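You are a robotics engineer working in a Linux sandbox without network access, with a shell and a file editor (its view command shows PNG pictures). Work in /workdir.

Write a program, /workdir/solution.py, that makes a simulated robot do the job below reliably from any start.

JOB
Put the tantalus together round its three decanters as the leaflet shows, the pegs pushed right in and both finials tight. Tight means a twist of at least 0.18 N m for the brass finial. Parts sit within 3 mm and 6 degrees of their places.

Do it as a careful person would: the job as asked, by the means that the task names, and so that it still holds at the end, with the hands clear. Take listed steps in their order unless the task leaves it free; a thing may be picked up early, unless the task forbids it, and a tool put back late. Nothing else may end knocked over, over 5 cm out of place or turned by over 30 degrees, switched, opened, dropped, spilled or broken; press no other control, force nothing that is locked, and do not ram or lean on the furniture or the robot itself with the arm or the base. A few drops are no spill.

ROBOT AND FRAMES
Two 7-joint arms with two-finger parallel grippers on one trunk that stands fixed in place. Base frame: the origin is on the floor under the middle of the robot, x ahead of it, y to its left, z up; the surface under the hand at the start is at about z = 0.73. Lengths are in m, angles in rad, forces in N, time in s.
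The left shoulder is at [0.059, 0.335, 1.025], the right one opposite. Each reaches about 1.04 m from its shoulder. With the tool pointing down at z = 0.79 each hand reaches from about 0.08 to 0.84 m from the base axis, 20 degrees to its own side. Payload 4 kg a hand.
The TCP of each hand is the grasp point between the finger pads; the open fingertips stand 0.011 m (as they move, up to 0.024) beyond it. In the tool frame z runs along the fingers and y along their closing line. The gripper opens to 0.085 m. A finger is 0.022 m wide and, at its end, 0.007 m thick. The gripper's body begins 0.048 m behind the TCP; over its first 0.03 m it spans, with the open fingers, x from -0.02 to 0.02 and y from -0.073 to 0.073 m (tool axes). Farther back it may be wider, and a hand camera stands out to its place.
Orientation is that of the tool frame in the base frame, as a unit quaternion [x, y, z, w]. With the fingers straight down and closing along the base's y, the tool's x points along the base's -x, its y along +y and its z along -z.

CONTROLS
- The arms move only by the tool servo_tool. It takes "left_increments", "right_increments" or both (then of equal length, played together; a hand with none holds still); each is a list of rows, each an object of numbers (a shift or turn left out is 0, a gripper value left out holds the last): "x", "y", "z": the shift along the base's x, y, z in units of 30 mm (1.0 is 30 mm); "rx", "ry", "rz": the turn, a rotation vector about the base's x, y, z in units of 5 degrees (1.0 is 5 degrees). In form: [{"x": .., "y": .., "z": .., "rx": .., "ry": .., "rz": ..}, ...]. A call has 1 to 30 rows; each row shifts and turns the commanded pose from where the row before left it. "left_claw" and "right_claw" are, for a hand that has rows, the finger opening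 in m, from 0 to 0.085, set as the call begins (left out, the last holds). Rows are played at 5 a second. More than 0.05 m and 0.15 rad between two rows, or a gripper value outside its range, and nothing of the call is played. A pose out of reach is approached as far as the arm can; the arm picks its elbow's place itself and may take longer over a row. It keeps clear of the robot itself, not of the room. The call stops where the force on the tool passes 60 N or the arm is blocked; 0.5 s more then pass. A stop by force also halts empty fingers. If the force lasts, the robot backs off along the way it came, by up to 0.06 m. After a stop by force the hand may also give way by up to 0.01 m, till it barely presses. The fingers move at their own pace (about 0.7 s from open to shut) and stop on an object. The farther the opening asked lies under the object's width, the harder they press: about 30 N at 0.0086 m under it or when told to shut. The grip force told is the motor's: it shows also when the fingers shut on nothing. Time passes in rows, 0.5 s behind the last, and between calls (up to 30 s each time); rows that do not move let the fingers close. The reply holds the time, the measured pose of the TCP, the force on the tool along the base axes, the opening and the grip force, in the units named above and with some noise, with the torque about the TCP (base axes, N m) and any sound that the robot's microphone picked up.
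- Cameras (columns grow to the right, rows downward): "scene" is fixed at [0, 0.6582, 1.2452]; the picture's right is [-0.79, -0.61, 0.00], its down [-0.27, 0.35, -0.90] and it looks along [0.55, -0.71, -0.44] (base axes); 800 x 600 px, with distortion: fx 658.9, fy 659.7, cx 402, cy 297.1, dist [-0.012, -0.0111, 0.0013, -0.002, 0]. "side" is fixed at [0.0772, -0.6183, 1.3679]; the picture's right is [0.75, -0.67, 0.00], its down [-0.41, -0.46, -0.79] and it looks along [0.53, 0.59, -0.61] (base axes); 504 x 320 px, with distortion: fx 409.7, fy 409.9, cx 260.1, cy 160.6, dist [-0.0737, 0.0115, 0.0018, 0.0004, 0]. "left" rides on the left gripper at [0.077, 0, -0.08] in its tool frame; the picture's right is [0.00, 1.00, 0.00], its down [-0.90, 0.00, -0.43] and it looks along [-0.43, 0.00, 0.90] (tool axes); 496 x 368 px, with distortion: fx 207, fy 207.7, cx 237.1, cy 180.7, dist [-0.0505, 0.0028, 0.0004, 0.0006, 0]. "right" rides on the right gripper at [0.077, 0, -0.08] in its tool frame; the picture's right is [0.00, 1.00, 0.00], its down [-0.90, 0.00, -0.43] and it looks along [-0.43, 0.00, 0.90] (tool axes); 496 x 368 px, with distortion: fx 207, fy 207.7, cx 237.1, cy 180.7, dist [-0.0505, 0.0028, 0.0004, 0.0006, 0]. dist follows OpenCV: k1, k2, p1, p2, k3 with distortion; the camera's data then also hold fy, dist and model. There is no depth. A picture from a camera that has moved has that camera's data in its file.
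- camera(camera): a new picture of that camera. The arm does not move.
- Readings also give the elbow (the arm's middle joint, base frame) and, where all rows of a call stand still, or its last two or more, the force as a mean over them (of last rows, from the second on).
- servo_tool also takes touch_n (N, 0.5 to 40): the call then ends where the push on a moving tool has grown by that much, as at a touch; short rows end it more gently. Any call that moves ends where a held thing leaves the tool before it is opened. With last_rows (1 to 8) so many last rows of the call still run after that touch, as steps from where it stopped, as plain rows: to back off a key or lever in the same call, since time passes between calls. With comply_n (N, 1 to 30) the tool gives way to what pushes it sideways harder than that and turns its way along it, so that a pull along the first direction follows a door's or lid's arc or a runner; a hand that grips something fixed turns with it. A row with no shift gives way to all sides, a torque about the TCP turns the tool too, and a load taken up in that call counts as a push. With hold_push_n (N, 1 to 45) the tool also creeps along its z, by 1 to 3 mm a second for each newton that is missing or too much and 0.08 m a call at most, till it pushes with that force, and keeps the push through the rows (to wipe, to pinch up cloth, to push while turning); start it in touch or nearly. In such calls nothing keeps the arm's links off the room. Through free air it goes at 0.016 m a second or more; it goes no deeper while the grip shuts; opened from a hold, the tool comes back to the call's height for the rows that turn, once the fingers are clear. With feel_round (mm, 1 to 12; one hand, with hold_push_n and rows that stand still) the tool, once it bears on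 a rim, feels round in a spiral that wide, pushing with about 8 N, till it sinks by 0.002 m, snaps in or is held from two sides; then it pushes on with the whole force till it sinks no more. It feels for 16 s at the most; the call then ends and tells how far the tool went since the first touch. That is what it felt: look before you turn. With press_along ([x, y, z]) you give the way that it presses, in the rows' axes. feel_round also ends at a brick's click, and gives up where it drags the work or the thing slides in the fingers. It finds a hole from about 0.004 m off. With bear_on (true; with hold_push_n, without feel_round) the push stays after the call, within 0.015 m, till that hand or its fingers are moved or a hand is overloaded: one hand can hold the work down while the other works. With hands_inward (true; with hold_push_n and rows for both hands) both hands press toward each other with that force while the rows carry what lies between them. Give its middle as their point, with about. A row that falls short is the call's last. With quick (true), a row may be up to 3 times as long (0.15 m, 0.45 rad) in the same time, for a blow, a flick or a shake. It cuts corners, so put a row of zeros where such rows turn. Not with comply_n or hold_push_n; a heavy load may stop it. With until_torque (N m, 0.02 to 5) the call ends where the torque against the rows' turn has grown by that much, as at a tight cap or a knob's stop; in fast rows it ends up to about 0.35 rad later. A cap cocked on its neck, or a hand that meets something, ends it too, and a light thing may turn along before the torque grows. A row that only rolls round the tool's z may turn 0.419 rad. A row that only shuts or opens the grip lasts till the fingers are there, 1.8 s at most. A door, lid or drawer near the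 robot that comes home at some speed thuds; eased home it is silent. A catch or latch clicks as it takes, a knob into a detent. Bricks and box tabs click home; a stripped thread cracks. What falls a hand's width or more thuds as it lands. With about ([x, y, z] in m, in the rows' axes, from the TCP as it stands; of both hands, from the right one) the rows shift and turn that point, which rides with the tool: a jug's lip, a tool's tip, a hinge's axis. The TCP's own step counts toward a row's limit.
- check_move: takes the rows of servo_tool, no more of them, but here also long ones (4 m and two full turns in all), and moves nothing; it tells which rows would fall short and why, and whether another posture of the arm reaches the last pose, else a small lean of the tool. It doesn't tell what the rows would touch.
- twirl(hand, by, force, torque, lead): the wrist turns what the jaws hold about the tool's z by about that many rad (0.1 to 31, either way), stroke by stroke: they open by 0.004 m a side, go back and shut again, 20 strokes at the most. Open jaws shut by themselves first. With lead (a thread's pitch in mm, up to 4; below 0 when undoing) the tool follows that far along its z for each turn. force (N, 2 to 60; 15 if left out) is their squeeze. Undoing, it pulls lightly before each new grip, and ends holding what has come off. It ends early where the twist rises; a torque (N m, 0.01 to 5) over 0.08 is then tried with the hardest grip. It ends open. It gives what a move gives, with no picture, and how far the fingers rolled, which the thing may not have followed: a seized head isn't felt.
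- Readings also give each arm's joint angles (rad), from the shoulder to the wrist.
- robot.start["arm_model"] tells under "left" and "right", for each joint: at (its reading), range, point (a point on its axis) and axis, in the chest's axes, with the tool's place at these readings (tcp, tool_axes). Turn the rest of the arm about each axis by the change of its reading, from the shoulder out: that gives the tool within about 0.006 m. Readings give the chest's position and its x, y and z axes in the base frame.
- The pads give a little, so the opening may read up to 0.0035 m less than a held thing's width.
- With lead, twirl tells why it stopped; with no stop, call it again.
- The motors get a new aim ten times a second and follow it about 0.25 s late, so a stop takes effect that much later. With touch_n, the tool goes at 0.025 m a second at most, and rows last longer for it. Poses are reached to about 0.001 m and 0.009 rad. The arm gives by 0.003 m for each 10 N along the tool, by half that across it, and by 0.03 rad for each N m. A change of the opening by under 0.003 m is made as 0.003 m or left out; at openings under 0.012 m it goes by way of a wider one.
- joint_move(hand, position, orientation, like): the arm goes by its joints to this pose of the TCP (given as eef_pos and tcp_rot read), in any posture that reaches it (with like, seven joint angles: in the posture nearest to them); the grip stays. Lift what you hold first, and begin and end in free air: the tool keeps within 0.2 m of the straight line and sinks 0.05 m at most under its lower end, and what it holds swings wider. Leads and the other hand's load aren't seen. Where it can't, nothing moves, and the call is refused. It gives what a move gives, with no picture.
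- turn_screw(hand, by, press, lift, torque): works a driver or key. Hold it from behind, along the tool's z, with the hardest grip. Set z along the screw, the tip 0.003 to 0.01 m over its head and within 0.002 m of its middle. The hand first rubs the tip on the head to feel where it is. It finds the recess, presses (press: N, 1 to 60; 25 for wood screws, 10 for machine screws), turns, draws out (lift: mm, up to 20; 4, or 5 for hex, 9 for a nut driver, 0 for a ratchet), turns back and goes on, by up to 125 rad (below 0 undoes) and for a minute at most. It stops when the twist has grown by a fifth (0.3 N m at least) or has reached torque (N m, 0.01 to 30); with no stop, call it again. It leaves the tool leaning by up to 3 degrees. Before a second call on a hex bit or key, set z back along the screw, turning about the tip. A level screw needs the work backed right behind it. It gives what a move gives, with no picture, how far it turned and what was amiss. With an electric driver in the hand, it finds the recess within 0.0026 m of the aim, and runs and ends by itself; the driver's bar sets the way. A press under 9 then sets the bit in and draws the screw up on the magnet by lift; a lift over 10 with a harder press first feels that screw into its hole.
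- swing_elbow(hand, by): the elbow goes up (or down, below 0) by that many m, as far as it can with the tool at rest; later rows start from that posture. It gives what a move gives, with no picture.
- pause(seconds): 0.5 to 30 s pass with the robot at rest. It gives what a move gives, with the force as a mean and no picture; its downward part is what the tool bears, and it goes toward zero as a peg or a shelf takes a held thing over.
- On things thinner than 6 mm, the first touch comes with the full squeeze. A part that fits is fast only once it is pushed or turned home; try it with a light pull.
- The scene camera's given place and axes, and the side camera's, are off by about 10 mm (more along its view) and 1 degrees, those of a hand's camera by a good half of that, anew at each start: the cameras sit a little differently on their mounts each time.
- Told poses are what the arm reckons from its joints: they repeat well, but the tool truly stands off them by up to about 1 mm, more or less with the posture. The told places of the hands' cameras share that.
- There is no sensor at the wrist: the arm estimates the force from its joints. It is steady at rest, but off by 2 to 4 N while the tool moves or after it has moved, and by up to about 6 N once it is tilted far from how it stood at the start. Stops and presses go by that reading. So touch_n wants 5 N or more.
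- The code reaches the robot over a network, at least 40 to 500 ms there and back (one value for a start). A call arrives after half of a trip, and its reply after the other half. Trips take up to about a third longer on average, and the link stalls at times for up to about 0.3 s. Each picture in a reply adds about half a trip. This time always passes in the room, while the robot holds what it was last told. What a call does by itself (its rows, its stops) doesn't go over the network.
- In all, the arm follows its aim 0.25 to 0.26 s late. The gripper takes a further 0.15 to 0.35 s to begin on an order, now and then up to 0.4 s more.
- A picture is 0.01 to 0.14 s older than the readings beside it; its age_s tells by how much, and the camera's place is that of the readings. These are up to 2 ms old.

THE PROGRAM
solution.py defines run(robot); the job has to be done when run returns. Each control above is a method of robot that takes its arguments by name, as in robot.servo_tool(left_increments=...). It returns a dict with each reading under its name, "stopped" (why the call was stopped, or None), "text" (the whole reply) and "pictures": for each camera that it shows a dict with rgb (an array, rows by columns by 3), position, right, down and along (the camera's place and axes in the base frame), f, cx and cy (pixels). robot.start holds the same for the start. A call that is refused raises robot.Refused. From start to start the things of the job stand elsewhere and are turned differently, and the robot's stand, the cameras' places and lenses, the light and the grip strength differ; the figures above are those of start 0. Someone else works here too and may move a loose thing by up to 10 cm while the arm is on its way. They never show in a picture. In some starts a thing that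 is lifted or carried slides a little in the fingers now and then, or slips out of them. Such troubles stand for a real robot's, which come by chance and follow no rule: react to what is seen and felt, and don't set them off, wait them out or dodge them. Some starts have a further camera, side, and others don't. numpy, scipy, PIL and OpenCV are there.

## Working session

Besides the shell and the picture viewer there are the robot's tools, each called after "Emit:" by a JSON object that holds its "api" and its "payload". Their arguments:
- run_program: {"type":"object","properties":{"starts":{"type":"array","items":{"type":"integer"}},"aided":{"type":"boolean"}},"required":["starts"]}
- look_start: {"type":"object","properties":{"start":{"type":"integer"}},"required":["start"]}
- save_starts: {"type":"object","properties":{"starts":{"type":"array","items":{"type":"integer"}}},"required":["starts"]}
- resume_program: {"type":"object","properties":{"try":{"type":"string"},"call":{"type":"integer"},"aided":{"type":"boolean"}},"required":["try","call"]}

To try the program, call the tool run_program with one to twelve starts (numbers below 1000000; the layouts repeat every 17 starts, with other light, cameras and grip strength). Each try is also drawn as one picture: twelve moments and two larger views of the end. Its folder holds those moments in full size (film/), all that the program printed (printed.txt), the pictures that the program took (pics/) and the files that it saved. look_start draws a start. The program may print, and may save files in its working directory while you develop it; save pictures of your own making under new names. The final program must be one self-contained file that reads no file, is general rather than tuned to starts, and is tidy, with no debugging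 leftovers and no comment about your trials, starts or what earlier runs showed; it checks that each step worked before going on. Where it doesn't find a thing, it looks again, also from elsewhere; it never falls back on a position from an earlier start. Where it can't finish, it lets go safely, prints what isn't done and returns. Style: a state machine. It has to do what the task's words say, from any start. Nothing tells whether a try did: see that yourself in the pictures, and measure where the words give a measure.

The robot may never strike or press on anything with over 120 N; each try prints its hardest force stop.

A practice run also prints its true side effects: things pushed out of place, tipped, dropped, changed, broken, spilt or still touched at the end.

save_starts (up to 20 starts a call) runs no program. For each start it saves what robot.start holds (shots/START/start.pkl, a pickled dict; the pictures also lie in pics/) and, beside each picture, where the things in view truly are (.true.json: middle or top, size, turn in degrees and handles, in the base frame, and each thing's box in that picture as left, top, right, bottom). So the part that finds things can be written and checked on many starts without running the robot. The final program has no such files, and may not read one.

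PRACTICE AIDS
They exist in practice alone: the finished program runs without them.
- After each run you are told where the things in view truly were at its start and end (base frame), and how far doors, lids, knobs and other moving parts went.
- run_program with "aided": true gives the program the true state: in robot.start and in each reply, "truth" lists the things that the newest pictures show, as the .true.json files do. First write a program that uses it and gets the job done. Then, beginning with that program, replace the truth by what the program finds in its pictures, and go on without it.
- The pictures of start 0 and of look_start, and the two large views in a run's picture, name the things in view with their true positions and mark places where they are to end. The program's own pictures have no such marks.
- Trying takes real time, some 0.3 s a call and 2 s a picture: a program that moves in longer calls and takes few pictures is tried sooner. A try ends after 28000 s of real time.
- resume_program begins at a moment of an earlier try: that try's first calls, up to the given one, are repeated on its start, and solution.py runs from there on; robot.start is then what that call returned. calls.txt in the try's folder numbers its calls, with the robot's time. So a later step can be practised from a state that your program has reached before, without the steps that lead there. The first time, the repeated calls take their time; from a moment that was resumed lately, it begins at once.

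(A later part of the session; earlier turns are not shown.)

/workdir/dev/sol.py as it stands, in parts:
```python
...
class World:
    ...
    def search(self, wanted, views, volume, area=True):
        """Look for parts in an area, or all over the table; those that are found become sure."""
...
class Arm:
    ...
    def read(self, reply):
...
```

```bash
cd /workdir && cat src/h_job.py
```

```text
# ---------------------------------------------------------------- the job

TWIST, THREAD_PITCH = 0.25, 1 * MM
MOST_SETBACKS, MOST_ROUNDS = 12, 70


class Job(Worker):
    """The state machine: each state does one piece of work and names the state that follows."""

    def __init__(self, robot):
        super().__init__(robot)
        self.steps, self.plinth_placed = leaflet(self.world), False
        self.slots = list(itertools.chain(*self.steps.values()))
        self.rounds, self.setbacks = Counter(), Counter()

    def run(self):
        state = "survey"
        while state != "end":
            self.rounds[state] += 1
            try:
                state = getattr(self, state)()
            except Setback as setback:
                print(f"{state}: {setback}")
                stage = sum(len(self.open_slots(step)) for step in self.steps)
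                self.setbacks[stage] += 1
                if isinstance(setback, Blocked) or self.setbacks[stage] % 3 == 0:
                    self.world.plinth.sure = False
                state = "recover" if self.setbacks[stage] <= MOST_SETBACKS else "give_up"
            if self.rounds[state] > MOST_ROUNDS:
                state = "give_up"

    # ---- states

    def survey(self):
        """Look over the table, first from high up and then closer, and find what is not known."""
        world, first = self.world, self.rounds["survey"] == 1
        views = [view for arm in self.arms.values() for view in self.look_over(arm, self.rounds["survey"] - 1)]
        volume = Volume(views)
        world.note_table(*volume.table_top())
        mounts = [arm.mount for arm in self.arms.values()] if world.plinth.pose is None else []
        self.find_plinth(views, volume, mounts)
        self.verify(views)
        lost = world.lost(world.parts)
        world.search([part for part in lost if part.shape in (LEAFLET, BAR, POST, DECANTER)], views, volume)
        if first or world.lost(lost):
            for hand in HANDS[::-1]:
                views += self.look_round(world.plinth.centre - 0.04 * X, 0.13, [hand])
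            world.put(world.plinth, world.refit(world.plinth, world.plinth.pose, views, 6, mounts=mounts)[0])
            self.verify(views)
            world.peg_rest.sure &= all(peg.pose is not None for peg in world.pegs)
            world.search(world.lost(world.parts), views, Volume(views))
        for part in lost:
            if part.sure and part in world.pieces and not (first and self.lies_as_usual(part)):
                world.reorient(part, self.look_round(part.centre, 0.08) or views)
        world.table |= cv2.dilate(footprints(world.around(*world.fixtures)), np.ones((11, 11)))
        if world.lost(world.pieces):
            raise Setback("not found: " + ", ".join(part.name for part in world.lost(world.pieces)))
        for slot in self.unseen(views):
            self.find_stray(slot, views, volume)
        return "review" if all(part.sure for part in world.fixtures) or self.rounds["survey"] > 2 else "survey"

    def review(self):
        """Look from all sides at what was being fitted; if it is not in its slot, it is lost."""
        for slot in self.slots:
            if (part := slot.part) and not slot.done and all(host.done for host in slot.hosts):
                part.sure = self.measure(slot, self.look_closely(part)) < abs(slot.depth)
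                part.slot = slot if part.sure else None
        return "seek"

    def seek(self):
        """Look for a lost part round the place where it was last."""
        world = self.world
        for part in world.lost(world.pieces)[:1]:
            views = self.look_round(np.r_[part.centre[:2], TABLE], 0.24 if part.shape is POST else 0.18)
            self.verify(views)
            world.search([part], views, Volume(views), area_round(part.centre, 0.2))
            if part.sure:
                world.reorient(part, self.look_round(part.centre, 0.08) or views)
            return "seek" if part.sure and part.snags % 3 != 2 else "survey"
        return "make_room"

    def make_room(self):
        """Take the bar from behind the plinth, where the work will shut it off.

        If there is no room for it, that waits until the posts have left the table.
        """
        world = self.world
        if not self.open_slots("pegs"):
            self.keep_free = []
            return "posts"
        self.keep_free = [Part("room to work", WORK_ROOM, pose=work_pose(world, self.steps))]
        if gaps(BAR.spheres(), world.bar.pose, self.keep_free) > 0:
            return "posts"
        if world.bar.snags > 1 and self.open_slots("posts"):
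            return "posts"
        self.bring(world.bar)
        return "make_room"

    def posts(self):
        if self.stand_in_place("posts"):
            return "make_room"
        return "pegs" if self.plinth_placed else "move_plinth"

    def move_plinth(self):
        """Slide the plinth to where nothing fixed is before the peg holes."""
        world, plinth = self.world, self.world.plinth
        goal = work_pose(world, self.steps) if self.open_slots("pegs") else plinth.pose
        self.plinth_placed = stride(between(plinth.pose, goal)) < MM
        if self.plinth_placed:
            return "pegs"
        self.keep_free[0].pose = goal
        if self.clear_away(PLINTH_BERTH, np.array(straight(plinth.pose, goal, 6))):
            return "move_plinth"
        arm, tool = self.approach(plinth.pose @ WEB_GRIPS, WEB + SLACK, [plinth])
        if not arm:
            raise Setback("the hands don't get at the plinth")
        hold, arm.way_back = inv(plinth.pose) @ tool, arm.pose
        self.spot(plinth, [self.see(arm)], 10 * MM)
        self.settle(arm, backed(plinth.pose @ hold))
        self.creep(arm, plinth.pose @ hold, "plinth")
        self.set_claw(arm, 0)
        try:
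            self.slide(arm, goal @ hold, 4 * MM, touch_n=15)
        finally:
            world.put(plinth, at_rest(PLINTH, arm.pose @ inv(hold)))
        self.let_go(arm)
        self.spot(plinth, [self.see(arm)])
        return "move_plinth"

    def pegs(self):
        """Push a peg right in, with the other hand behind the plinth."""
        world, plinth = self.world, self.world.plinth
        for slot in self.open_slots("pegs")[:1]:
            peg = self.part_for(slot)
            options = teams(slot, plinth.pose, world.around(plinth, peg))
            if not options:
                return self.clear_lane(slot, peg)
            pushers = {pusher for _, pusher, _ in options}
            if slot.part:
                arm, _ = self.approach((peg.pose @ PUSHER)[None], 40 * MM, [peg], pushers)
                if not arm:
                    raise Setback("the hands don't get at the peg")
            else:
                arm = self.fetch(slot, pushers)
            if arm:
                self.locate(slot, [self.see(arm)])
                stay, options = self.other(arm), teams(slot, plinth.pose, world.around(plinth, peg), 1.5 * MM)
                self.back_up(stay, [tool for _, pusher, tool in options if pusher == arm.hand])
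                if arm.load:
                    self.feed(arm, stay, slot)
                slot.done = self.drive_home(arm, stay, slot)
                self.slide(stay, shift(10 * MM * plinth.pose[:3, 1]) @ stay.pose)
                self.withdraw(stay)
                if not slot.done:
                    raise Setback("the peg is not right in")
            return "pegs"
        self.keep_free = []
        return "decanters"

    def decanters(self):
        return "decanters" if self.stand_in_place("decanters") else "stoppers"

    def stoppers(self):
        """Push a stopper into its decanter: in the fingers and then, if need be, with their tips."""
        for slot in self.open_slots("stoppers")[:1]:
            if slot.part:
                self.press_on_top(slot)
            elif arm := self.fetch(slot):
                self.insert(arm, slot)
                self.let_go(arm)
                self.inspect(slot, arm)
            return "stoppers"
        return "bar"

    def bar(self):
        return "bar" if self.stand_in_place("bar") else "finials"

    def finials(self):
        """Start a finial on its stud, or twirl one that is started until it is tight."""
        for slot in self.open_slots("finials")[:1]:
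            if slot.part:
                self.tighten(slot)
            elif arm := self.fetch(slot):
                self.insert(arm, slot)
                arm.load, arm.way_back = None, backed(arm.pose)
                self.screw_down(arm, slot, 4.0)
                self.withdraw(arm)
                self.inspect(slot, arm)
            return "finials"
        return "check"

    def check(self):
        """Look the whole over: a peg that has worked out gets a push, a missing part a search."""
        world = self.world
        if self.rounds["check"] == 1:
            views = self.look_round(world.plinth.centre + 0.1 * Z, 0.2)
            for slot in self.steps["pegs"]:
                near = world.best_views(slot.part, slot.part.pose, views)
                slot.done = len(near) < 2 or not 2.5 * MM < self.measure(slot, near) < np.inf
            if self.unseen(views):
                return "survey"
        return "make_room" if any(map(self.open_slots, self.steps)) else "finish"

    def recover(self):
        """Get both hands free and empty, so that the work can go on from what is there."""
        arms = sorted(self.arms.values(), key=lambda arm: arm.load is not None)
        for arm in arms:
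            if arm.load and arm.load.slot:
                arm.load, arm.way_back = None, backed(arm.pose)
            if not arm.load and 4 * MM < arm.width:
                self.set_claw(arm, arm.width + 6 * MM)
        inside = {arm: straight(arm.pose, arm.way_back, 12) for arm in arms if arm.way_back is not None}
        for arm in inside:
            arm.way_back = None
        self.world.plinth.sure &= len(inside) < 2
        if inside:
            self.play(inside)
        for arm in arms:
            if arm.load:
                self.put_anywhere(arm)
            self.park(arm)
        known = self.world.plinth.sure and all(part.pose is not None for part in self.world.pieces)
        return "review" if known else "survey"

    def give_up(self):
        """Let go safely, as far as that can be done, and tell what is left."""
        try:
            self.recover()
        except Setback as setback:
            print(f"giving up: {setback}")
            for arm in self.arms.values():
                self.set_down_here(arm)
        left = [f"{len(slots)} of the {step}" for step in self.steps if (slots := self.open_slots(step))]
        print("Not done: " + ", ".join(left) if left else "All parts are in, but could not be checked.")
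        return "end"

    def finish(self):
        for arm in self.arms.values():
            self.park(arm)
        print("The tantalus is together.")
        return "end"

    # ---- pieces of work

    def open_slots(self, step):
        """The slots of a step that are still to do: the begun ones, then those with the nearest parts."""
        def farness(slot):
            return min((part.centre[0] for part in slot.parts if part.sure), default=0) - bool(slot.part)

        return sorted((slot for slot in self.steps[step] if not slot.done), key=farness)

    def find_plinth(self, views, volume, mounts):
        """Find the plinth; the first time, that also shows how the cameras sit on the hands."""
        world, plinth = self.world, self.world.plinth
        poses = volume.candidates(plinth, PLINTH.rests[0], FLOOR.reshape(-1, 3), 1)
        for pose in ([] if mounts else [plinth.pose]) + poses:
            pose, quality = world.refit(plinth, PLINTH.like(pose, turn(-Z * np.pi / 2)), views, 12, mounts=mounts)
            if quality > 0.55:
                return world.put(plinth, pose)
        for mount in mounts:
            mount[:] = UPRIGHT
        raise Setback("the plinth is not found")

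    def verify(self, views):
        """Bring the places of the loose parts up to date; those that are gone become unsure."""
        for part in self.world.loose():
            near = self.world.best_views(part, part.pose, views)
            if len(near) > 1:
                part.pose, quality = self.world.refit(part, part.pose, near, 6)
                part.sure = quality > FOUND

    def unseen(self, views):
        """The slots that are done, but that don't show their parts in the views."""
        def shows(part):
            near = self.world.best_views(part, part.pose, views)
            return not near or self.world.refit(part, part.pose, near, 3, doubt(SEATED, part.pose))[1] > 0.45

        return [slot for slot in self.slots if slot.done and not shows(slot.part)]

    def find_stray(self, slot, views, volume):
        """Open a slot again if its part is found lying elsewhere; what was on it is then in doubt."""
        part = slot.part
        stray = Part(part.name, part.shape, part.colour)
        self.world.search([stray], views, volume, area_round(part.centre, 0.4))
        if (stray.sure and self.world.reorient(stray, self.look_closely(stray)) > 0.55
                and slot in self.unseen(self.look_closely(part))):
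            print(f"the {part.name} has come out of its place")
            part.pose, part.slot, slot.done = stray.pose, None, False
            for rider in self.slots:
                if rider.part and slot in rider.hosts:
                    rider.done = rider.part.sure = False

    @staticmethod
    def lies_as_usual(part):
        usual = IN_GROOVE if part.shape is PEG else part.shape.rests[0]
        return abs(part.pose[2, 2] - usual[2, 2]) < 0.1 and abs(part.pose[2, 3] - TABLE - usual[2, 3]) < 4 * MM

    def part_for(self, slot):
        """The part that is in a slot, or else the handiest of those that may go there."""
        place = slot.place(self.world.plinth.pose)[:3, 3]
        return slot.part or min((part for part in slot.parts if not part.slot),
                                key=lambda part: (part.snags, norm(part.centre - place)))

    def fetch(self, slot, hands=HANDS):
        """Do the next move toward filling a slot; gives the arm if it holds the part before it.

        A tight-fitting part that is found in the slot already is not pulled out again.
        """
        part, home = self.part_for(slot), slot.place(self.world.plinth.pose)
        local = inv(home) @ part.pose
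        out = local[2, 3] * np.sign(slot.depth)
        if slot.short and norm(local[:2, 3]) < 4 * MM and local[2, 2] > 0.99 and out < abs(slot.depth):
            part.slot, slot.out = slot, out
            return None
        part.dropped_in = [] if part.shape is PEG else [shift(Z * slot.short) @ slot.pose]
        stop_short = home[:3, 2] * min(slot.short, 0)
        return self.bring(part, Goal(shift(stop_short) @ home, slot.way_out(home) - stop_short, hands))

    def stand_in_place(self, step):
        """Work on the next part of a step that only has to be set in; tells whether there is one."""
        for slot in self.open_slots(step)[:1]:
            if not slot.part and (arm := self.fetch(slot)):
                self.insert(arm, slot)
                slot.out = 0
                self.let_go(arm)
                self.inspect(slot, arm)
            if part := slot.part:
                slot.done = slot.out < 4 * MM
                if not slot.done:
                    part.slot = None
                    raise Setback(f"the {part.name} does not sit right")
                part.pose[2, 3] -= slot.out
            return True
        return False

    def clear_lane(self, slot, peg):
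        """Move a loose part that keeps the hands from a peg hole, or else the plinth."""
        world, pose = self.world, self.world.plinth.pose
        options = teams(slot, pose, world.around(world.plinth, peg, *world.loose()))
        if not options:
            return "move_plinth"
        home, backstop = pose @ slot.pose, shift(10 * MM * pose[:3, 1]) @ options[0][2]
        lane = shift(np.outer((0, 0.5, 1), slot.way_out(home))) @ home @ PUSHER
        behind = np.array([options[0][2], backstop, backed(backstop, HOVER / 2), backed(backstop)])
        if not (self.clear_away(ROUND_A_PEG, lane, [peg]) or self.clear_away(SHUT, behind, [peg])):
            raise Setback("the way to the peg hole can't be cleared")
        return "pegs"

    def press_on_top(self, slot):
        """Press a stopper down with the shut fingertips, until these feel it to be home."""
        part, home = slot.part, slot.place(self.world.plinth.pose)
        top = apply(home, Z * (STOPPER.high[2] + tip_reach(0)))[0]
        tools = shift(top + Z * (slot.out + 6 * MM)) @ STOPPER.spins @ DOWN
        arm, tool = self.approach(tools, 0, [part], hover=22 * MM)
        if not arm:
            raise Setback(f"the hands don't get at the {part.name}")
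        arm.way_back = arm.pose
        self.slide(arm, tool, 5 * MM, touch_n=7)
        for limit in (22, 34, 48):
            _, force = self.push(arm, -Z, arm.pose[2, 3] - top[2] + 6 * MM, limit)
            slot.out = arm.pose[2, 3] - top[2]
            if slot.out < 1.5 * MM:
                break
        self.withdraw(arm)
        if force < limit:
            raise Setback(f"the {part.name} is not felt in its place")
        self.world.put(part, shift(Z * slot.out) @ home)
        slot.done = slot.out < 3 * MM
        if not slot.done:
            raise Setback(f"the {part.name} does not go right down")

    def screw_down(self, arm, slot, by):
        """Twirl the finial between the fingers by an angle; tells whether it got tight."""
        reply = self.call("twirl", hand=arm.hand, by=by, torque=TWIST, lead=THREAD_PITCH / MM)
        slot.out = max(0, slot.out - THREAD_PITCH * reply.get("fingers rolled", 0) / (2 * np.pi))
        if reply["stopped"] and "torque asked" not in reply["stopped"]:
            raise Setback(reply["stopped"])
        return bool(reply["stopped"])

    def tighten(self, slot):
        """Grip a finial afresh over its stud and twirl it until the twist is reached."""
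        part, grip = slot.part, min(HOLDS[FINIAL], key=lambda hold: hold.cost)
        arm, tool = self.approach(shift(part.pose[:3, 3]) @ FINIAL.spins @ grip.pose, grip.width + SLACK, [part])
        if not arm:
            raise Setback("the hands don't get at the finial")
        tool[:3, 3] = part.pose[:3, 3] + grip.pose[:3, 3]
        arm.way_back = backed(tool)
        self.settle(arm, arm.way_back)
        self.creep(arm, tool, part.name)
        self.settle(arm, tool)
        tight = any(self.screw_down(arm, slot, 12.0) for _ in range(5))
        self.let_go(arm)
        slot.done = (tight and slot.out < 2.5 * MM) or (self.inspect(slot, arm) < 4.5 * MM and tight)
        if not slot.done:
            raise Setback("the finial is not tight")

    def set_down_here(self, arm):
        """As a last resort, lower the load onto whatever is under it and leave it there."""
        try:
            if arm.load:
                self.lower(arm, shift(Z * -headroom(arm.spheres(), arm.pose)) @ arm.pose)
                self.let_go(arm)
        except Setback as setback:
            print(f"giving up: {setback}")


def run(robot):
    Job(robot).run()
```

```bash
cd /workdir && cat dev/hook.py | head -80; ls runs | tail -30; sed -n 1,12p runs/038_start117/calls.txt | cut -c1-260; ls runs/037_start69; sed -n 200,215p runs/037_start69/log.txt | cut -c1-260
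```

```text
import pickle, time, traceback, os, resource
np.set_printoptions(suppress=True, precision=1, linewidth=250, legacy='1.25')
_MD = np.repeat((MM, DEG), 3)
_NAMES = {'plinth': 'tantalus plinth', 'post': 'end post', 'bar': 'locking bar', 'peg': 'brass peg', 'finial': 'brass finial', 'leaflet': 'tantalus leaflet'}
class _Robot:
    def __init__(s, robot):
        s.r = robot; s.start = robot.start; s.Refused = robot.Refused; s.n = 0; s.t = robot.start.get('time', 0); s.truth = []; s.last = None
        s.f = open('log.txt', 'w', buffering=1); s.depth = 0
    def log(s, *a): print(f'{s.n:4d} {s.t:6.0f} ' + ' ' * s.depth, *a, file=s.f)
    def __getattr__(s, name):
        def call(**k):
            s.n += 1
            if name == 'swing_elbow': before = (s.last or s.start)[k['hand'] + '_joint angles']
            try: r = getattr(s.r, name)(**k)
            except s.Refused as e: s.log('REFUSED', name, e); raise
            if 'time' in r: s.t = r['time']
            if name == 'camera': s.truth = r.get('truth') or []
            elif name == 'check_move':
                for key in r:
                    if 'fall short' in key: s.log('  short:', key, str(r[key])[:230])
            else:
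                s.last = r
                if r.get('stopped') and 'as much as' not in r['stopped']: s.log('STOPPED', r['stopped'][:150])
                for key in r:
                    if 'sound' in key or 'hear' in key: s.log('SOUND', r[key])
                if name == 'swing_elbow': s.log('SWING', k['hand'], np.round(before, 2).tolist(), '->', np.round(r[k['hand'] + '_joint angles'], 2).tolist(), 'elbow', np.round(r[k['hand'] + '_elbow'], 3).tolist(), r.get('stopped'))
                if name == 'joint_move': s.log('JOINT_MOVE', r[k['hand'] + '_joint angles'])
                if name == 'twirl': s.log('twirl', k['by'], r.get('fingers rolled'), r.get('strokes'), 'z', r[k['hand'] + '_eef_pos'], 'M', r[k['hand'] + '_moment'], 'F', r[k['hand'] + '_force'], 'w', r[k['hand'] + '_width'])
            return r
        return call
def _err(R, part, pose):
    c = apply(pose, part.shape.middle * (1, 1, 29 / 27.75) if part.shape is BAR else part.shape.middle)[0]
    L = [t for t in R.truth if t['name'] == _NAMES.get(part.name, part.name)]
    if not L: return ''
    t = min(L, key=lambda t: norm(c - t['centre']))
    return f"err {(c - t['centre']) / MM} tilt {np.arccos(np.clip(pose[2, 2], -1, 1)) / DEG:.0f}/{t.get('tilt', 0)}" + (f" yaw {np.arctan2(pose[1, 0], pose[0, 0]) / DEG:.1f}/{t['yaw']}" if not part.shape.round and pose[2, 2] > 0.9 else '')
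def _st(arm): return str((arm.state / _MD).round().astype(int))
def _traced(name, show=lambda *a, **k: '', after=None):
    f = getattr(Job, name)
    def g(self, *a, **k):
        R = self.robot; R.log(name.upper() if name in _STATES else name, show(self, *a, **k)); R.depth += 1
        try:
            r = f(self, *a, **k)
            if after: R.log('->', after(self, r, *a, **k))
            return r
        except Setback as e:
            if name in _STATES: R.log('SETBACK', e)
            raise
        finally: R.depth -= 1
    setattr(Job, name, g)
_STATES = 'survey review seek make_room posts move_plinth pegs decanters stoppers bar finials check recover give_up finish'.split()
for _n in _STATES: _traced(_n, lambda s: f'cpu {time.process_time():.0f}', (lambda s, r: '\n' + '\n'.join(f'      {p.name} {p.sure} ' + (f'{p.centre / MM} ' + _err(s.robot.everything(), p, p.pose) if p.pose is not None else '') for p in s.world.parts)) if _n == 'survey' else None)
_traced('take', lambda s, arm, part, leg: f"{part.name} {arm.hand} {(to_states(arm.hand, leg.take) / _MD).round()} -> {(to_states(arm.hand, leg.leave) / _MD).round()} {'stop' if leg.stop is not None else ''}", lambda s, r, arm, *a: f'w {arm.width / MM:.1f} F {arm.force}')
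_traced('put_down'); _traced('put_anywhere'); _traced('insert'); _traced('feed'); _traced('back_up', after=lambda s, r, stay, *a: f'{_st(stay)} F {stay.force}'); _traced('drive_home'); _traced('tighten'); _traced('press_on_top'); _traced('line_up')
_traced('measure', after=lambda s, r, *a: f'out {r / MM:.1f}')
_traced('lower', lambda s, arm, goal: f'F {arm.force}', lambda s, r, arm, goal: f'{between(goal, arm.pose) / _MD} F {arm.force}')
_traced('push', lambda s, arm, ahead, distance, limit, stay=None: f'{distance / MM:.1f} lim {limit}', lambda s, r, *a: f'gone {r[0] / MM:.1f} {r[1]:.0f}')
_traced('look_round', after=lambda s, r, *a: f'{len(r)} views')
_play = Job.play
def _logged_play(self, paths, claw=None, still=2, **o):
    start = {arm: arm.pose for arm in paths}
    r = _play(self, paths, claw, still, **o)
    if still == 3 and any(paths.values()): self.robot.log('   ', ' | '.join(f'{arm.hand[0]} {between(start[arm], arm.pose)[:3] / MM} F {arm.force}' for arm in paths))
    return r
Job.play = _logged_play
_follow = Job.follow
def _logged_follow(self, arm, path, claw=None):
    t = self.robot.t; _follow(self, arm, path, claw)
    tw = wound(posture(arm.hand, arm.pose)[3], arm.twist)
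    self.robot.log(f'go {arm.hand[0]} {_st(arm)} n{len(path)} {self.robot.t - t:.0f}s twist {arm.twist / DEG:.0f}/{tw / DEG:.0f} bend {posture(arm.hand, arm.pose)[2]:.2f} q {self.robot.last[arm.hand + "_joint angles"]}' + (f' OFF {(arm.state - path[-1]) / _MD}' if stride(arm.state - path[-1]) > 4 * MM else ''))
Job.follow = _logged_follow
_look = Job.look
def _logged_look(self, arm):
    v = _look(self, arm); R = self.robot; v.meta = (R.n, arm.hand, v.told, v.tool, arm.width); v.truth = R.truth
    for t in R.truth:
        R.all = [u for u in R.all if u['name'] != t['name'] or norm(np.subtract(u['centre'], t['centre'])) > 0.01] + [t]
    return v
Job.look = _logged_look
def _everything(R):
    class E: truth = R.all
031_start111
031_start112
031_start113
031_start114
031_start115
031_start116
032_start115
033_start115
034_start103
035_start103
035_start107
035_start109
035_start115
036_start68
036_start69
036_start75
036_start81
037_start109
037_start52
037_start69
037_start70
038_start117
038_start118
038_start119
038_start120
038_start121
038_start122
038_start123
038_start124
038_start125
1 2.4 s swing_elbow
2 2.5 s check_move
3 5.9 s servo_tool
4 6.0 s check_move
5 7.6 s servo_tool
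6 7.7 s camera
7 7.8 s check_move
8 10.0 s servo_tool
9 10.1 s camera
10 10.2 s check_move
11 13.4 s servo_tool
12 13.5 s camera
calls.txt
film
film.png
fits.pkl
log.txt
pics
printed.txt
solution.py
 346    705    SWING right [0.62, 1.0, 0.54, 0.87, -0.46, 1.37, -1.25] -> [0.58, 0.98, 0.42, 0.87, -0.35, 1.35, -1.3] elbow [0.357, -0.142, 1.257] None
 348    708    go r [650 -57 877   0   0 150] n2 3s twist 133/125 bend 1.33 q [0.545, 0.972, 0.311, 0.862, -0.26, 1.34, -0.829]
 351    713    go r [650 -57 876   0   0 240] n2 5s twist 215/215 bend 1.34 q [0.424, 0.972, -0.021, 0.848, 0.019, 1.328, 0.606]
 352    713    -> 4 views
 352    713   look_round 
 354    719    go r [ 430 -470 1050    0    0  280] n3 6s twist 301/300 bend 1.33 q [-0.382, 0.222, -0.019, 1.595, 0.0, 1.332, 2.108]
 356    724    go l [603 -85 864   0 -25  30] n2 5s twist 91/89 bend 1.17 q [0.799, 0.995, -0.103, 0.939, 0.559, 1.185, 1.557]
 359    728    go l [595 -56 866 -25   0  90] n2 4s twist 146/152 bend 0.71 q [0.829, 0.787, 0.126, 1.379, 0.326, 0.681, 0.595]
 362    734    go l [596 -58 865   0  25 180] n2 5s twist 219/242 bend 0.73 q [1.023, 0.827, 0.483, 1.375, -0.101, 0.672, -0.672]
 365    739    go l [595 -58 864  25   0 270] n2 6s twist 290/332 bend 0.72 q [1.201, 0.918, 0.853, 1.395, -0.555, 0.731, -1.918]
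 366    739    -> 4 views
 366    739   look_round 
 367    749    SWING left [1.2, 0.92, 0.85, 1.4, -0.56, 0.73, -1.92] -> [0.98, 0.81, 0.39, 1.38, 0.02, 0.66, -2.33] elbow [0.237, 0.079, 1.313] None
 369    756    go l [ 430  470 1049    0    0   80] n2 7s twist 77/60 bend 1.32 q [-1.056, 0.353, -0.958, 1.576, 0.293, 1.367, 1.806]
 371    761    go r [535 -33 826   0   0 330] n2 4s twist 289/298 bend 0.97 q [0.41, 0.827, -0.269, 1.372, 0.237, 0.976, 1.894]
 375    770    go r [535 -33 827   0   0 120] n2 9s twist 112/88 bend 0.96 q [0.902, 0.873, 0.653, 1.396, -0.565, 1.063, -1.194]
```

```bash
cd /workdir && cat src/e_plans.py
```

```text
# ---------------------------------------------------------------- grips and plans

HOVER, LIFT, SLACK = 55 * MM, 30 * MM * Z, 18 * MM
TOWARD_CAMERA = unit(np.array([77, 0, -150]))

Hold = namedtuple("Hold", "pose width opening cost")
Goal = namedtuple("Goal", "pose way hands")
Leg = namedtuple("Leg", "hand hold width opening take leave stop")


def holds(shape, height, width, tilts, backs, rolls=(0,), spin=0, aside=0, cost=0):
    """Tool poses in a part's frame for gripping it at a height on its axis, or aside (mm, degrees).

    The tool is tilted about the closing line, rolled across it, and kept back from the axis.
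    The first of each list is the best.
    """
    found = []
    for tilt, back, roll in itertools.product({*tilts, *np.negative(tilts)}, backs,
                                              {*rolls, *np.negative(rolls)}):
        pose = (shift((aside * MM, 0, height * MM)) @ turn(Z * spin * DEG) @ turn(X * roll * DEG)
                @ turn(Y * tilt * DEG) @ DOWN @ shift(-Z * back * MM))
        if gaps(hand_spheres(width * MM + SLACK), pose, [Part("held", shape, pose=UPRIGHT)]) > 2 * MM:
            awkward = abs(abs(tilt) - tilts[0]) / 70 + abs(back - backs[0]) / 10 + abs(roll) / 60
            found.append(Hold(pose, width * MM, width * MM + SLACK, cost + awkward))
    return found


HOLDS = {
    POST: (holds(POST, 106, 26, (65, 57, 48, 75, 90, 105), (10,), spin=90)
           + holds(POST, 106, 46, (65, 57, 75, 90), (10, 18), cost=0.5)),
    PEG: (holds(PEG, 0, 15, (110,), (15,))
          + holds(PEG, 4, 15, (100,), (18, 19.5), cost=0.75)
          + holds(PEG, 2, 15, (90,), (18, 19.5), cost=0.75)),
    DECANTER: (holds(DECANTER, 123, 29, range(0, 76, 15), (14,))
               + holds(DECANTER, 55, 58, (60, 75, 90), (5,), cost=1.5)),
    STOPPER: (holds(STOPPER, 38, 29, range(0, 121, 15), (10, 14, 17))
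              + holds(STOPPER, 5, 16, (115, 100, 130), (16,), cost=1.5)),
    BAR: (holds(BAR, 49.7, 12, (0, 20), (10, 19), (0, 15, 28, 40, 55, 75, 95))
          + [hold for aside in (0, 70, -70, 110, -110)
             for hold in holds(BAR, 6.75, 13.5, (0, 35), (14,), (90,), aside=aside, cost=abs(aside) / 50)]),
    FINIAL: holds(FINIAL, 11.3, 26, range(0, 136, 15), (15.7, 18, 20)),
}
MAKESHIFT_HOLDS = {
    POST: [hold for height in (50, 165) for width, spin in ((26, 90), (46, 0))
           for hold in holds(POST, height, width, (90, 60, 120), (16,), spin=spin, cost=2)],
    PEG: [hold for height, back in ((28, 19.5), (50, 21), (72, 22))
          for hold in (holds(PEG, height, 7, (93,), (back,), cost=2)
                       + holds(PEG, height, 7, (63, 123), (back + 3,), cost=2))],
    DECANTER: holds(DECANTER, 45, 58, (105, 120, 135), (8,), cost=2),
    STOPPER: (holds(STOPPER, 26, 52, (0, 20, 40), (14, 18), (90,), cost=2)
              + holds(STOPPER, 38, 29, (135, 150), (14,), cost=2)
              + holds(STOPPER, 36, 33, (90, 70, 110, 45, 135, 20, 160), (17,), (25, 50, 70), cost=3)),
    BAR: [hold for side in (-1, 1)
          for hold in (holds(BAR, 30, 12, (90, 100), (16, 19), spin=90, aside=45 * side, cost=2)
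                       + holds(BAR, 6.75, 13.5, (0, 25), (14,), (100,), aside=70 * side, cost=3))],
    FINIAL: holds(FINIAL, 12, 26, (90, 70, 110, 45, 135, 20, 160, 0, 180), (19,), (0, 25, 50, 70, 90), cost=2),
}


def rate(shape, options, pose, way, obstacles, least_gap=2.5 * MM):
    """The cost, by hand, hold and spin, of taking or leaving a part that comes or goes by a way.

    It is higher with the camera low down, from where a round part's distance is hard to tell.
    """
    costs = np.empty((len(HANDS), len(options), len(shape.spins)))
    tools = pose @ shape.spins @ np.array([hold.pose for hold in options])[:, None]
    openings = np.array([hold.opening for hold in options])
    for (k, hand), opening in itertools.product(enumerate(HANDS), set(openings)):
        alike = tools[openings == opening]
        costs[k, openings == opening] = effort(hand, alike, (way, -HOVER * alike[..., :3, 2]),
                                               hand_spheres(opening), obstacles, least_gap)
    return costs + 2 * shape.round * ramp(tools[..., 2, :3] @ TOWARD_CAMERA, 0.5, 0.2)


def stops(world, part, keep_free):
    """Free places to put a part down at: for each its pose, its cost and the number of its rest."""
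    clearance = world.clearance(world.around() + keep_free)
    spots = FLOOR[::3, ::3][clearance[::3, ::3] > 25 * MM]
    found = []
    for number, rest in enumerate(part.shape.rests[:2] if len(spots) else ()):
        handy = grid((0.4, 0.55)[:1 + (part.shape.round and not number)], (0.3, 0, -0.3), [TABLE])
        far = norm(spots - handy[:, None], axis=-1)
        for heading in headings(part.shape, rest, 8 if number and part.shape is not BAR else 12):
            skin = apply(heading @ rest, part.shape.skin[::2])
            room = clearance[to_cells(spots[:, None] + skin)].min(1)
            tight = np.where(room > 15 * MM, 3 * (1 - room.clip(max=0.06) / 0.06) ** 2, np.inf)
            costs = far.min(0) + tight + 0.5 * number
            chosen = np.unique([(far * pull + tight).argmin(1) for pull in (1, 4)])
            found += [(shift(spots[k]) @ heading @ rest, costs[k], number) for k in chosen if costs[k] < np.inf]
    return found


def fitting_costs(shape, options, pose):
    """What it adds, by hold and spin, to fit a part in at a pose rather than just leave it there.

    A finial is twirled from straight above, and a peg is fed with the camera over its head.
    """
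    costs = np.zeros((len(options), len(shape.spins)))
    costs[len(HOLDS[shape]):] = np.inf
    if shape is FINIAL:
        costs[[hold.pose[2, 2] > -0.999 for hold in options]] = np.inf
    if shape is PEG:
        costs[[hold.pose[2, 0] > 0 for hold in options]] = np.inf
        costs += 2 * abs((pose @ shape.spins)[:, 2, 1])
    return costs


def plan(world, part, goal, obstacles, keep_free, tool_states):
    """Yield first legs, the best first, of ways to bring a part to a goal.

    Without a goal any free place will do. The way may lead by stops on the table, where the
    part is turned over, gripped anew or left for the other hand. A hold costs more each time
    that it has been tried on the part, so that the plans don't go round in circles. Makeshift
    holds, at last with the fingers hardly open, only serve to get a part out of a corner.
    """
    shape = part.shape
    options = HOLDS[shape] + (MAKESHIFT_HOLDS[shape] if part.snags else [])
    if part.snags > 1:
        options += [hold._replace(opening=hold.width + 6 * MM, cost=hold.cost + 2) for hold in options]
    own = np.array([[hold.cost + 0.4 * part.tried[hand, h] for h, hold in enumerate(options)] for hand in HANDS])
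    first = rate(shape, options, part.pose, LIFT, obstacles, (0.5 if part.snags else 1.5) * MM) + own[..., None]
    poses, rates, to_go = [], [], []
    if goal:
        poses, rates, to_go = [goal.pose], [rate(shape, options, goal.pose, goal.way, obstacles)], [0]
        rates[0] += fitting_costs(shape, options, goal.pose)
        rates[0][[hand not in goal.hands for hand in HANDS]] = np.inf
    if np.isinf(first).all() or (goal and np.isinf(rates[0]).all()):
        return
    for by_stops in (False, True) if goal else (True,):
        if by_stops:
            for pose, cost, number in stops(world, part, [] if goal else keep_free):
                poses.append(pose)
                rates.append(rate(shape, options, shift(2 * MM * Z) @ pose, LIFT, obstacles) + cost / 2)
                to_go.append(np.inf if goal or number else cost / 2)
        if not poses:
            return
        best = np.array(rates).min(-1)
        links = 1 + (best[:, None] + best + own).min((-1, -2))
        for _ in range(3):
            to_go = list(np.minimum(to_go, (links + to_go).min(1)))
        totals = first.min(-1) + best + np.reshape(to_go, (-1, 1, 1))
        legs = []
        for stop, k, h in zip(*np.unravel_index(np.argsort(totals, None)[:12], totals.shape)):
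            takes, leaves = (pose @ shape.spins @ options[h].pose for pose in (part.pose, poses[stop]))
            a, b = to_states(HANDS[k], takes), to_states(HANDS[k], leaves)
            costs = (to_go[stop] + first[k, h][:, None] + rates[stop][k, h]
                     + 0.3 * stride(a - tool_states[k])[:, None] + 0.6 * stride(a[:, None] - b))
            for _ in range(3):
                i, j = np.unravel_index(costs.argmin(), costs.shape)
                if costs[i, j] < (20 if by_stops else 3):
                    legs.append((costs[i, j], Leg(HANDS[k], h, options[h].width, options[h].opening, takes[i],
                                                  leaves[j], None if goal and not stop else poses[stop])))
                near = 2 if shape.round else 0
                costs[max(i - near, 0):i + near + 1] = costs[:, max(j - near, 0):j + near + 1] = np.inf
        yield from (leg for _, leg in sorted(legs, key=lambda entry: entry[0]))


# ---------------------------------------------------------------- the leaflet

class Slot:
    """A place on the plinth for one of some parts, and the slots of what bears it.

    The part goes in along its axis by depth, and waits before that by lead farther out. A light
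    touch leaves it short of home by short. All three count along the part's z. A part that
    stands out by more than within has met the rim; out is how far the one in the slot does.
    play is how far a part may be off to the side and still go in.
    """

    def __init__(self, parts, pose, depth, lead, short=0.0, within=13 * MM, hosts=(), play=MM):
        self.parts, self.pose, self.hosts, self.play = parts, pose, hosts, play
        self.depth, self.lead, self.short, self.within = depth, lead, short, within
        self.out, self.done = 0.0, False

    @property
    def part(self):
        return next((part for part in self.parts if part.slot is self), None)

    def place(self, plinth_pose):
        """The pose of a part that is home, given where the parts that bear it stand."""
        pose = plinth_pose @ self.pose
        if self.hosts:
            spots = np.array([apply(host.part.pose, Z * (self.pose[2, 3] + self.depth - host.pose[2, 3]))[0]
                              for host in self.hosts])
            pose[:2, 3] = spots.mean(0)[:2]
            if len(spots) == 2:
                across = spots[1] - spots[0]
                pose[:3, :3] = turn(Z * np.arctan2(across[1], across[0]))[:3, :3]
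        return pose

    def way_out(self, pose):
        """The shift from a part's pose at home to where it waits before going in."""
        return pose[..., :3, 2] * (self.depth + self.lead)


def leaflet(world):
    """The steps of the leaflet, each with the slots that it fills, from left to right."""
    ends, foot = (-POST_SPAN, POST_SPAN), PLINTH_TOP - TENON
    stud = STUD_TOP - POST_TOP
    posts = [Slot(world.posts, shift((x, 0, foot)), TENON, 12 * MM) for x in ends]
    pegs = [Slot(world.pegs, shift((x, -PLINTH_FRONT - PEG_HEAD, PEG_HEIGHT)) @ turn(-X * np.pi / 2),
                 PEG_HEAD - PEG_LENGTH, -8 * MM, -18 * MM, 60 * MM) for x in ends]
    decanters = [Slot([part], shift((k * POCKET_PITCH, 0, POCKET_FLOOR)), PLINTH_TOP - POCKET_FLOOR,
                      12 * MM, within=8 * MM, play=1.6 * MM) for part, k in zip(world.decanters, (-1, 0, 1))]
    stoppers = [Slot([part], host.pose @ shift(Z * (NECK_TOP - PLUG)), PLUG, 20 * MM, 13 * MM, 14.5 * MM,
                     [host], 1.4 * MM)
                for part, host in zip(world.stoppers, decanters)]
    bar = [Slot([world.bar], shift(Z * (foot + POST_TOP)), stud, 12 * MM, 0, 9 * MM, posts, 0.5 * MM)]
    finials = [Slot(world.finials, host.pose @ shift(Z * (POST_TOP + BAR_THICK)), stud - BAR_THICK,
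                    30 * MM, 6.5 * MM, 9 * MM, [host], 0.7 * MM) for host in posts]
    return dict(posts=posts, pegs=pegs, decanters=decanters, stoppers=stoppers, bar=bar, finials=finials)


SHUT, ROUND_A_PEG = hand_spheres(0), np.vstack([hand_spheres(0), hand_spheres(15 * MM + SLACK)])
PUSHER = (turn(X * np.pi / 2) @ shift((0, -18.7 * MM, 17.3 * MM))
          @ turn(Z * np.pi / 2) @ turn(Y * -20 * DEG) @ DOWN)
WEB_GRIPS = np.array([shift((x, 0, 46.5 * MM)) @ turn(Z * way) @ DOWN
                      for x in (-POCKET_PITCH / 2, POCKET_PITCH / 2) for way in (np.pi / 2, -np.pi / 2)])
WEB, WORK_ROOM = 11.5 * MM, Shape(blocks=[((0, 0, 50), (380, 420, 100))])
PLINTH_BERTH = PLINTH.spheres(radius=12 * MM)


def backstop_poses():
    """Poses of a shut hand that touches the plinth from behind, beside a post at x = 0."""
    plinth, post = Part("plinth", PLINTH, pose=UPRIGHT), Part("post", POST, pose=shift(Z * 7 * MM))
    back, aside, heading, half = grid((0, 5), (-35, -30, -25, 25, 30, 35), (83, 90, 97), (0, 180)).T * DEG
    tools = (turn(np.outer(back, -X)) @ turn(np.outer(aside, Y))
             @ turn(np.outer(heading + half, Z)) @ DOWN)
    tools[:, :3, 3] = (0, PLINTH_FRONT + 20 * MM, 18 * MM) - 21 * MM * tools[:, :3, 2]
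    tools[:, 1, 3] -= gaps(SHUT[SHUT[:, 2] > 5 * MM], tools, [plinth])
    return tools[(gaps(SHUT, tools, [plinth]) > -0.3 * MM) & (gaps(SHUT, tools, [post]) > 8 * MM)]


BACKSTOPS = backstop_poses()


def lane_costs(slot, plinth_poses, obstacles, least_gap=4 * MM):
    """For each hand, the cost of pushing a peg all the way into its slot."""
    poses = plinth_poses @ slot.pose
    return np.array([effort(hand, poses @ PUSHER, [slot.way_out(poses)], ROUND_A_PEG, obstacles, least_gap)
                     for hand in HANDS])


def teams(slot, plinth_pose, obstacles, least_gap=4 * MM):
    """Ways to push a peg, the best first: the cost, the pushing hand and the other's pose."""
    lanes = lane_costs(slot, plinth_pose[None], obstacles, least_gap)[:, 0]
    tools = plinth_pose @ shift(X * slot.pose[0, 3]) @ BACKSTOPS
    back, home = plinth_pose[:3, 1] * 10 * MM, plinth_pose @ slot.pose
    pushes = shift(np.outer((0, 1), slot.way_out(home))) @ home @ PUSHER
    found = []
    for pusher, backer, lane in zip(HANDS, HANDS[::-1], lanes):
        apart = norm(skeleton(backer, tools)[:, :, None] - np.vstack(skeleton(pusher, pushes)), axis=-1).min((1, 2))
        costs = (lane + np.where(apart > 0.11, ramp(apart, 0.16, 0.11), np.inf)
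                 + effort(backer, tools, [back, back - HOVER * tools[:, :3, 2]], SHUT, obstacles, least_gap))
        found += [(cost, pusher, tool) for cost, tool in zip(costs, tools) if np.isfinite(cost)]
    return sorted(found, key=lambda entry: entry[0])


def work_pose(world, steps):
    """A pose of the plinth, near its present one, where the hands get at peg holes and studs."""
    moves = grid(np.arange(-0.09, 0.091, 0.01), np.arange(-0.12, 0.121, 0.006), np.arange(-12, 13, 4) * DEG)
    poses = turn(np.outer(moves[:, 2], Z)) @ world.plinth.pose
    poses[:, :3, 3] = world.plinth.pose[:3, 3] + moves * (1, 1, 0)
    far = norm(moves[:, :2], axis=1)
    costs = 10 * far + 60 * (far - 0.04).clip(0) + 2 * abs(moves[:, 2]) + 0.5 * (stride(moves) > MM)
    fixtures = [part for part in world.fixtures if part.sure]
    costs[gaps(PLINTH.spheres(), poses, fixtures) < 12 * MM] = np.inf
    pegs = [peg for peg in world.pegs if peg in world.loose()]
    costs[(gaps(PLINTH_BERTH, poses, pegs) < 8 * MM) & (stride(moves) > MM)] += 1
    costs[world.clearance([])[to_cells(apply(poses, PLINTH.skin))].min(1) == 0] += 3
    for peg, finial in zip(steps["pegs"], steps["finials"]):
        costs += lane_costs(peg, poses, fixtures).min(0) if not peg.done else 0
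        tools = poses @ finial.pose @ shift(Z * 33 * MM) @ turn(np.outer((0, np.pi), Z))[:, None] @ DOWN
        costs += np.min([effort(hand, tools, [HOVER * Z + spare * X], SHUT, []) + 3 * (not spare)
                         for hand in HANDS for spare in (0, 12 * MM)], axis=(0, 1))
    best, least = None, np.inf
    for k in np.argsort(costs)[:300]:
        if costs[k] >= least:
            break
        cost = costs[k]
        for peg in steps["pegs"]:
            team = teams(peg, poses[k], fixtures)[:1]
            cost += 0 if peg.done else team[0][0] - lane_costs(peg, poses[[k]], fixtures).min() if team else np.inf
        if cost < least:
            best, least = poses[k], cost
    if best is None:
        raise Setback("there is no place for the plinth where the hands get at it")
    return best
```

```bash
cd /workdir && cat > dev/lowers.py <<'E'
import glob,re,numpy as np
rows=[]
for f in sorted(glob.glob('runs/0[23]*/log.txt')):
    L=open(f).read().split('\n')
    for i,l in enumerate(L):
        m=re.search(r' lower F \[(.*?)\]',l)
        if m:
            f0=[float(x) for x in m.group(1).split()]
            for j in range(i+1,min(i+6,len(L))):
                n=re.search(r'-> \[(.*?)\] F \[(.*?)\]',L[j])
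                if n:
                    d=[float(x) for x in n.group(1).split()]; f1=[float(x) for x in n.group(2).split()]
                    rows.append((d[2],f1[2]-f0[2],f,L[i][:12])); break
a=np.array([r[:2] for r in rows]); print(len(a))
for r in rows:
    if r[0]<-4.2: print(round(r[0],1),round(r[1],1),r[2],r[3])
print(np.percentile(a[:,1],[0,5,50,95,100]))
E
python3 dev/lowers.py | tail -60
```

```text
1709
-5.7 -2.3 runs/028_start60/log.txt  799   1298 
-6.0 1.1 runs/028_start60/log.txt  886   1423 
-5.9 -1.2 runs/028_start60/log.txt 1054   1685 
-6.6 0.8 runs/028_start60/log.txt 1141   1814 
-5.8 -0.1 runs/028_start60/log.txt 1226   1938 
-6.3 0.5 runs/028_start60/log.txt 1328   2087 
-6.2 -0.5 runs/028_start60/log.txt 1419   2222 
-4.7 5.0 runs/028_start60/log.txt 1438   2254 
-6.0 1.2 runs/028_start60/log.txt 1512   2358 
-5.2 -1.6 runs/028_start60/log.txt 1609   2500 
-5.5 0.9 runs/028_start60/log.txt 1699   2637 
-6.7 -0.3 runs/028_start60/log.txt 1784   2759 
-5.3 0.5 runs/028_start60/log.txt 1872   2890 
-6.1 -0.2 runs/028_start60/log.txt 1967   3037 
-5.8 0.3 runs/028_start60/log.txt 2070   3184 
-5.3 2.5 runs/028_start60/log.txt 2085   3209 
-5.6 0.1 runs/028_start60/log.txt 2155   3310 
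-5.6 0.9 runs/036_start69/log.txt  877   1699 
-4.3 4.2 runs/037_start52/log.txt 1321   2400 
[-18.4  -0.8   1.4   6.6   9.6]
```

```bash
cd /workdir && for s in 117 120 122 123 124 125; do echo == $s; cat runs/038_start$s/printed.txt | cut -c1-330; tail -1 runs/038_start$s/calls.txt; done
```

```text
== 117
finials: the finial does not hang where it seems to
finials: the finial is not where it was
The tantalus is together.
1129 2099.0 s servo_tool
== 120
pegs: the green stopper is not where it was
decanters: the left wrist has folded over on the way
decanters: the left wrist has folded over on the way
decanters: the left wrist has folded over on the way
decanters: the left wrist has folded over on the way
decanters: the right wrist has folded over on the way
decanters: there is no clear path for the right hand
finials: the finial slipped out of the fingers
finials: the hands don't get at the finial
The tantalus is together.
1631 3205.4 s servo_tool
== 122
make_room: the bar is not where it was
posts: joint_move was refused: it found no way there; nothing moved
recover: joint_move was refused: it found no way there; nothing moved
decanters: there is no clear path for the right hand
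The tantalus is together.
1088 2071.2 s servo_tool
== 123
posts: the post is not seen in its place
finials: the finial slipped out of the fingers
finials: the hands don't get at the finial
survey: not found: finial
survey: not found: finial
survey: not found: finial
survey: not found: finial
survey: not found: finial
survey: not found: finial
survey: not found: finial
survey: not found: finial
survey: not found: finial
survey: not found: finial
survey: not found: finial
Not done: 1 of the finials
2524 4906.5 s servo_tool
== 124
posts: the post slipped out of the fingers
The tantalus is together.
1136 2087.7 s servo_tool
== 125
posts: the post does not go in
posts: the post slipped out of the fingers
move_plinth: the hands don't get at the peg
move_plinth: the plinth is not where it was
The tantalus is together.
1780 3021.5 s servo_tool
```

```bash
cd /workdir && grep -n -B4 -A6 joint_move runs/038_start122/calls.txt | head -70; grep -l "REFUSED" runs/*/log.txt; grep -h -B6 -A8 "REFUSED" runs/0[23]*/log.txt | cut -c1-200 | head -90
```

```text
187-187 332.1 s servo_tool
188-188 334.1 s servo_tool
189-189 335.7 s servo_tool
190-190 337.6 s servo_tool
191:191 349.8 s joint_move
192-192 349.9 s check_move
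193-193 351.9 s servo_tool
194-194 354.3 s check_move
195-195 354.3 s check_move
196-196 358.1 s servo_tool
197-197 358.1 s camera
--
1053-1053 1836.7 s camera
1054-1054 1836.9 s check_move
1055-1055 1843.6 s servo_tool
1056-1056 1844.5 s servo_tool
1057:1057 1850.0 s joint_move
1058-1058 1850.0 s check_move
1059-1059 1852.0 s servo_tool
1060-1060 1852.0 s check_move
1061-1061 1858.6 s servo_tool
1062-1062 1859.7 s servo_tool
1063-1063 1860.9 s servo_tool
runs/025_start38/log.txt
 167    282    put_down 
 168    282     fit post held q 1.00 x1 d [-0.2 -0.1  0.2  0.3 -0.1 -0.1] err [ 0.8 -0.4  0.2] tilt 90/90
 171    286     lower F [ 0.7 -0.5 -2. ]
 174    291      -> [ 0.4  0.1  0.5  0.1  0.2 -0.1] F [ 0.6 -0.9 -0.6]
 177    295     fit post q 0.82 x1 d [ 0.3 -0.1  0.   0.   0.   0. ] err [0.6 0.  0. ] tilt 90/90
 179    298   go r [ 420 -300 1100    0    0  180] n2 4s twist 30/175 bend 1.46 q [1.196, 0.483, 1.733, 1.592, 2.662, -1.63, -2.615]
 180    298   REFUSED joint_move it found no way there; nothing moved
 180    298   SETBACK joint_move was refused: it found no way there; nothing moved
 180    298  RECOVER cpu 45
 183    302   REFUSED joint_move it found no way there; nothing moved
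 183    302   SETBACK joint_move was refused: it found no way there; nothing moved
 183    302  RECOVER cpu 45
 186    320   JOINT_MOVE [-0.016, 0.155, -0.014, 1.484, 0.0, 1.499, 1.744]
 188    322   go r [ 431 -470 1050    0    0  280] n2 2s twist 303/300 bend 1.32 q [-0.279, 0.216, 0.11, 1.6, -0.024, 1.326, 2.143]
 188    322  REVIEW cpu 45
 188    322  SEEK cpu 45
 188    322  MAKE_ROOM cpu 45
 188    322  POSTS cpu 46
```

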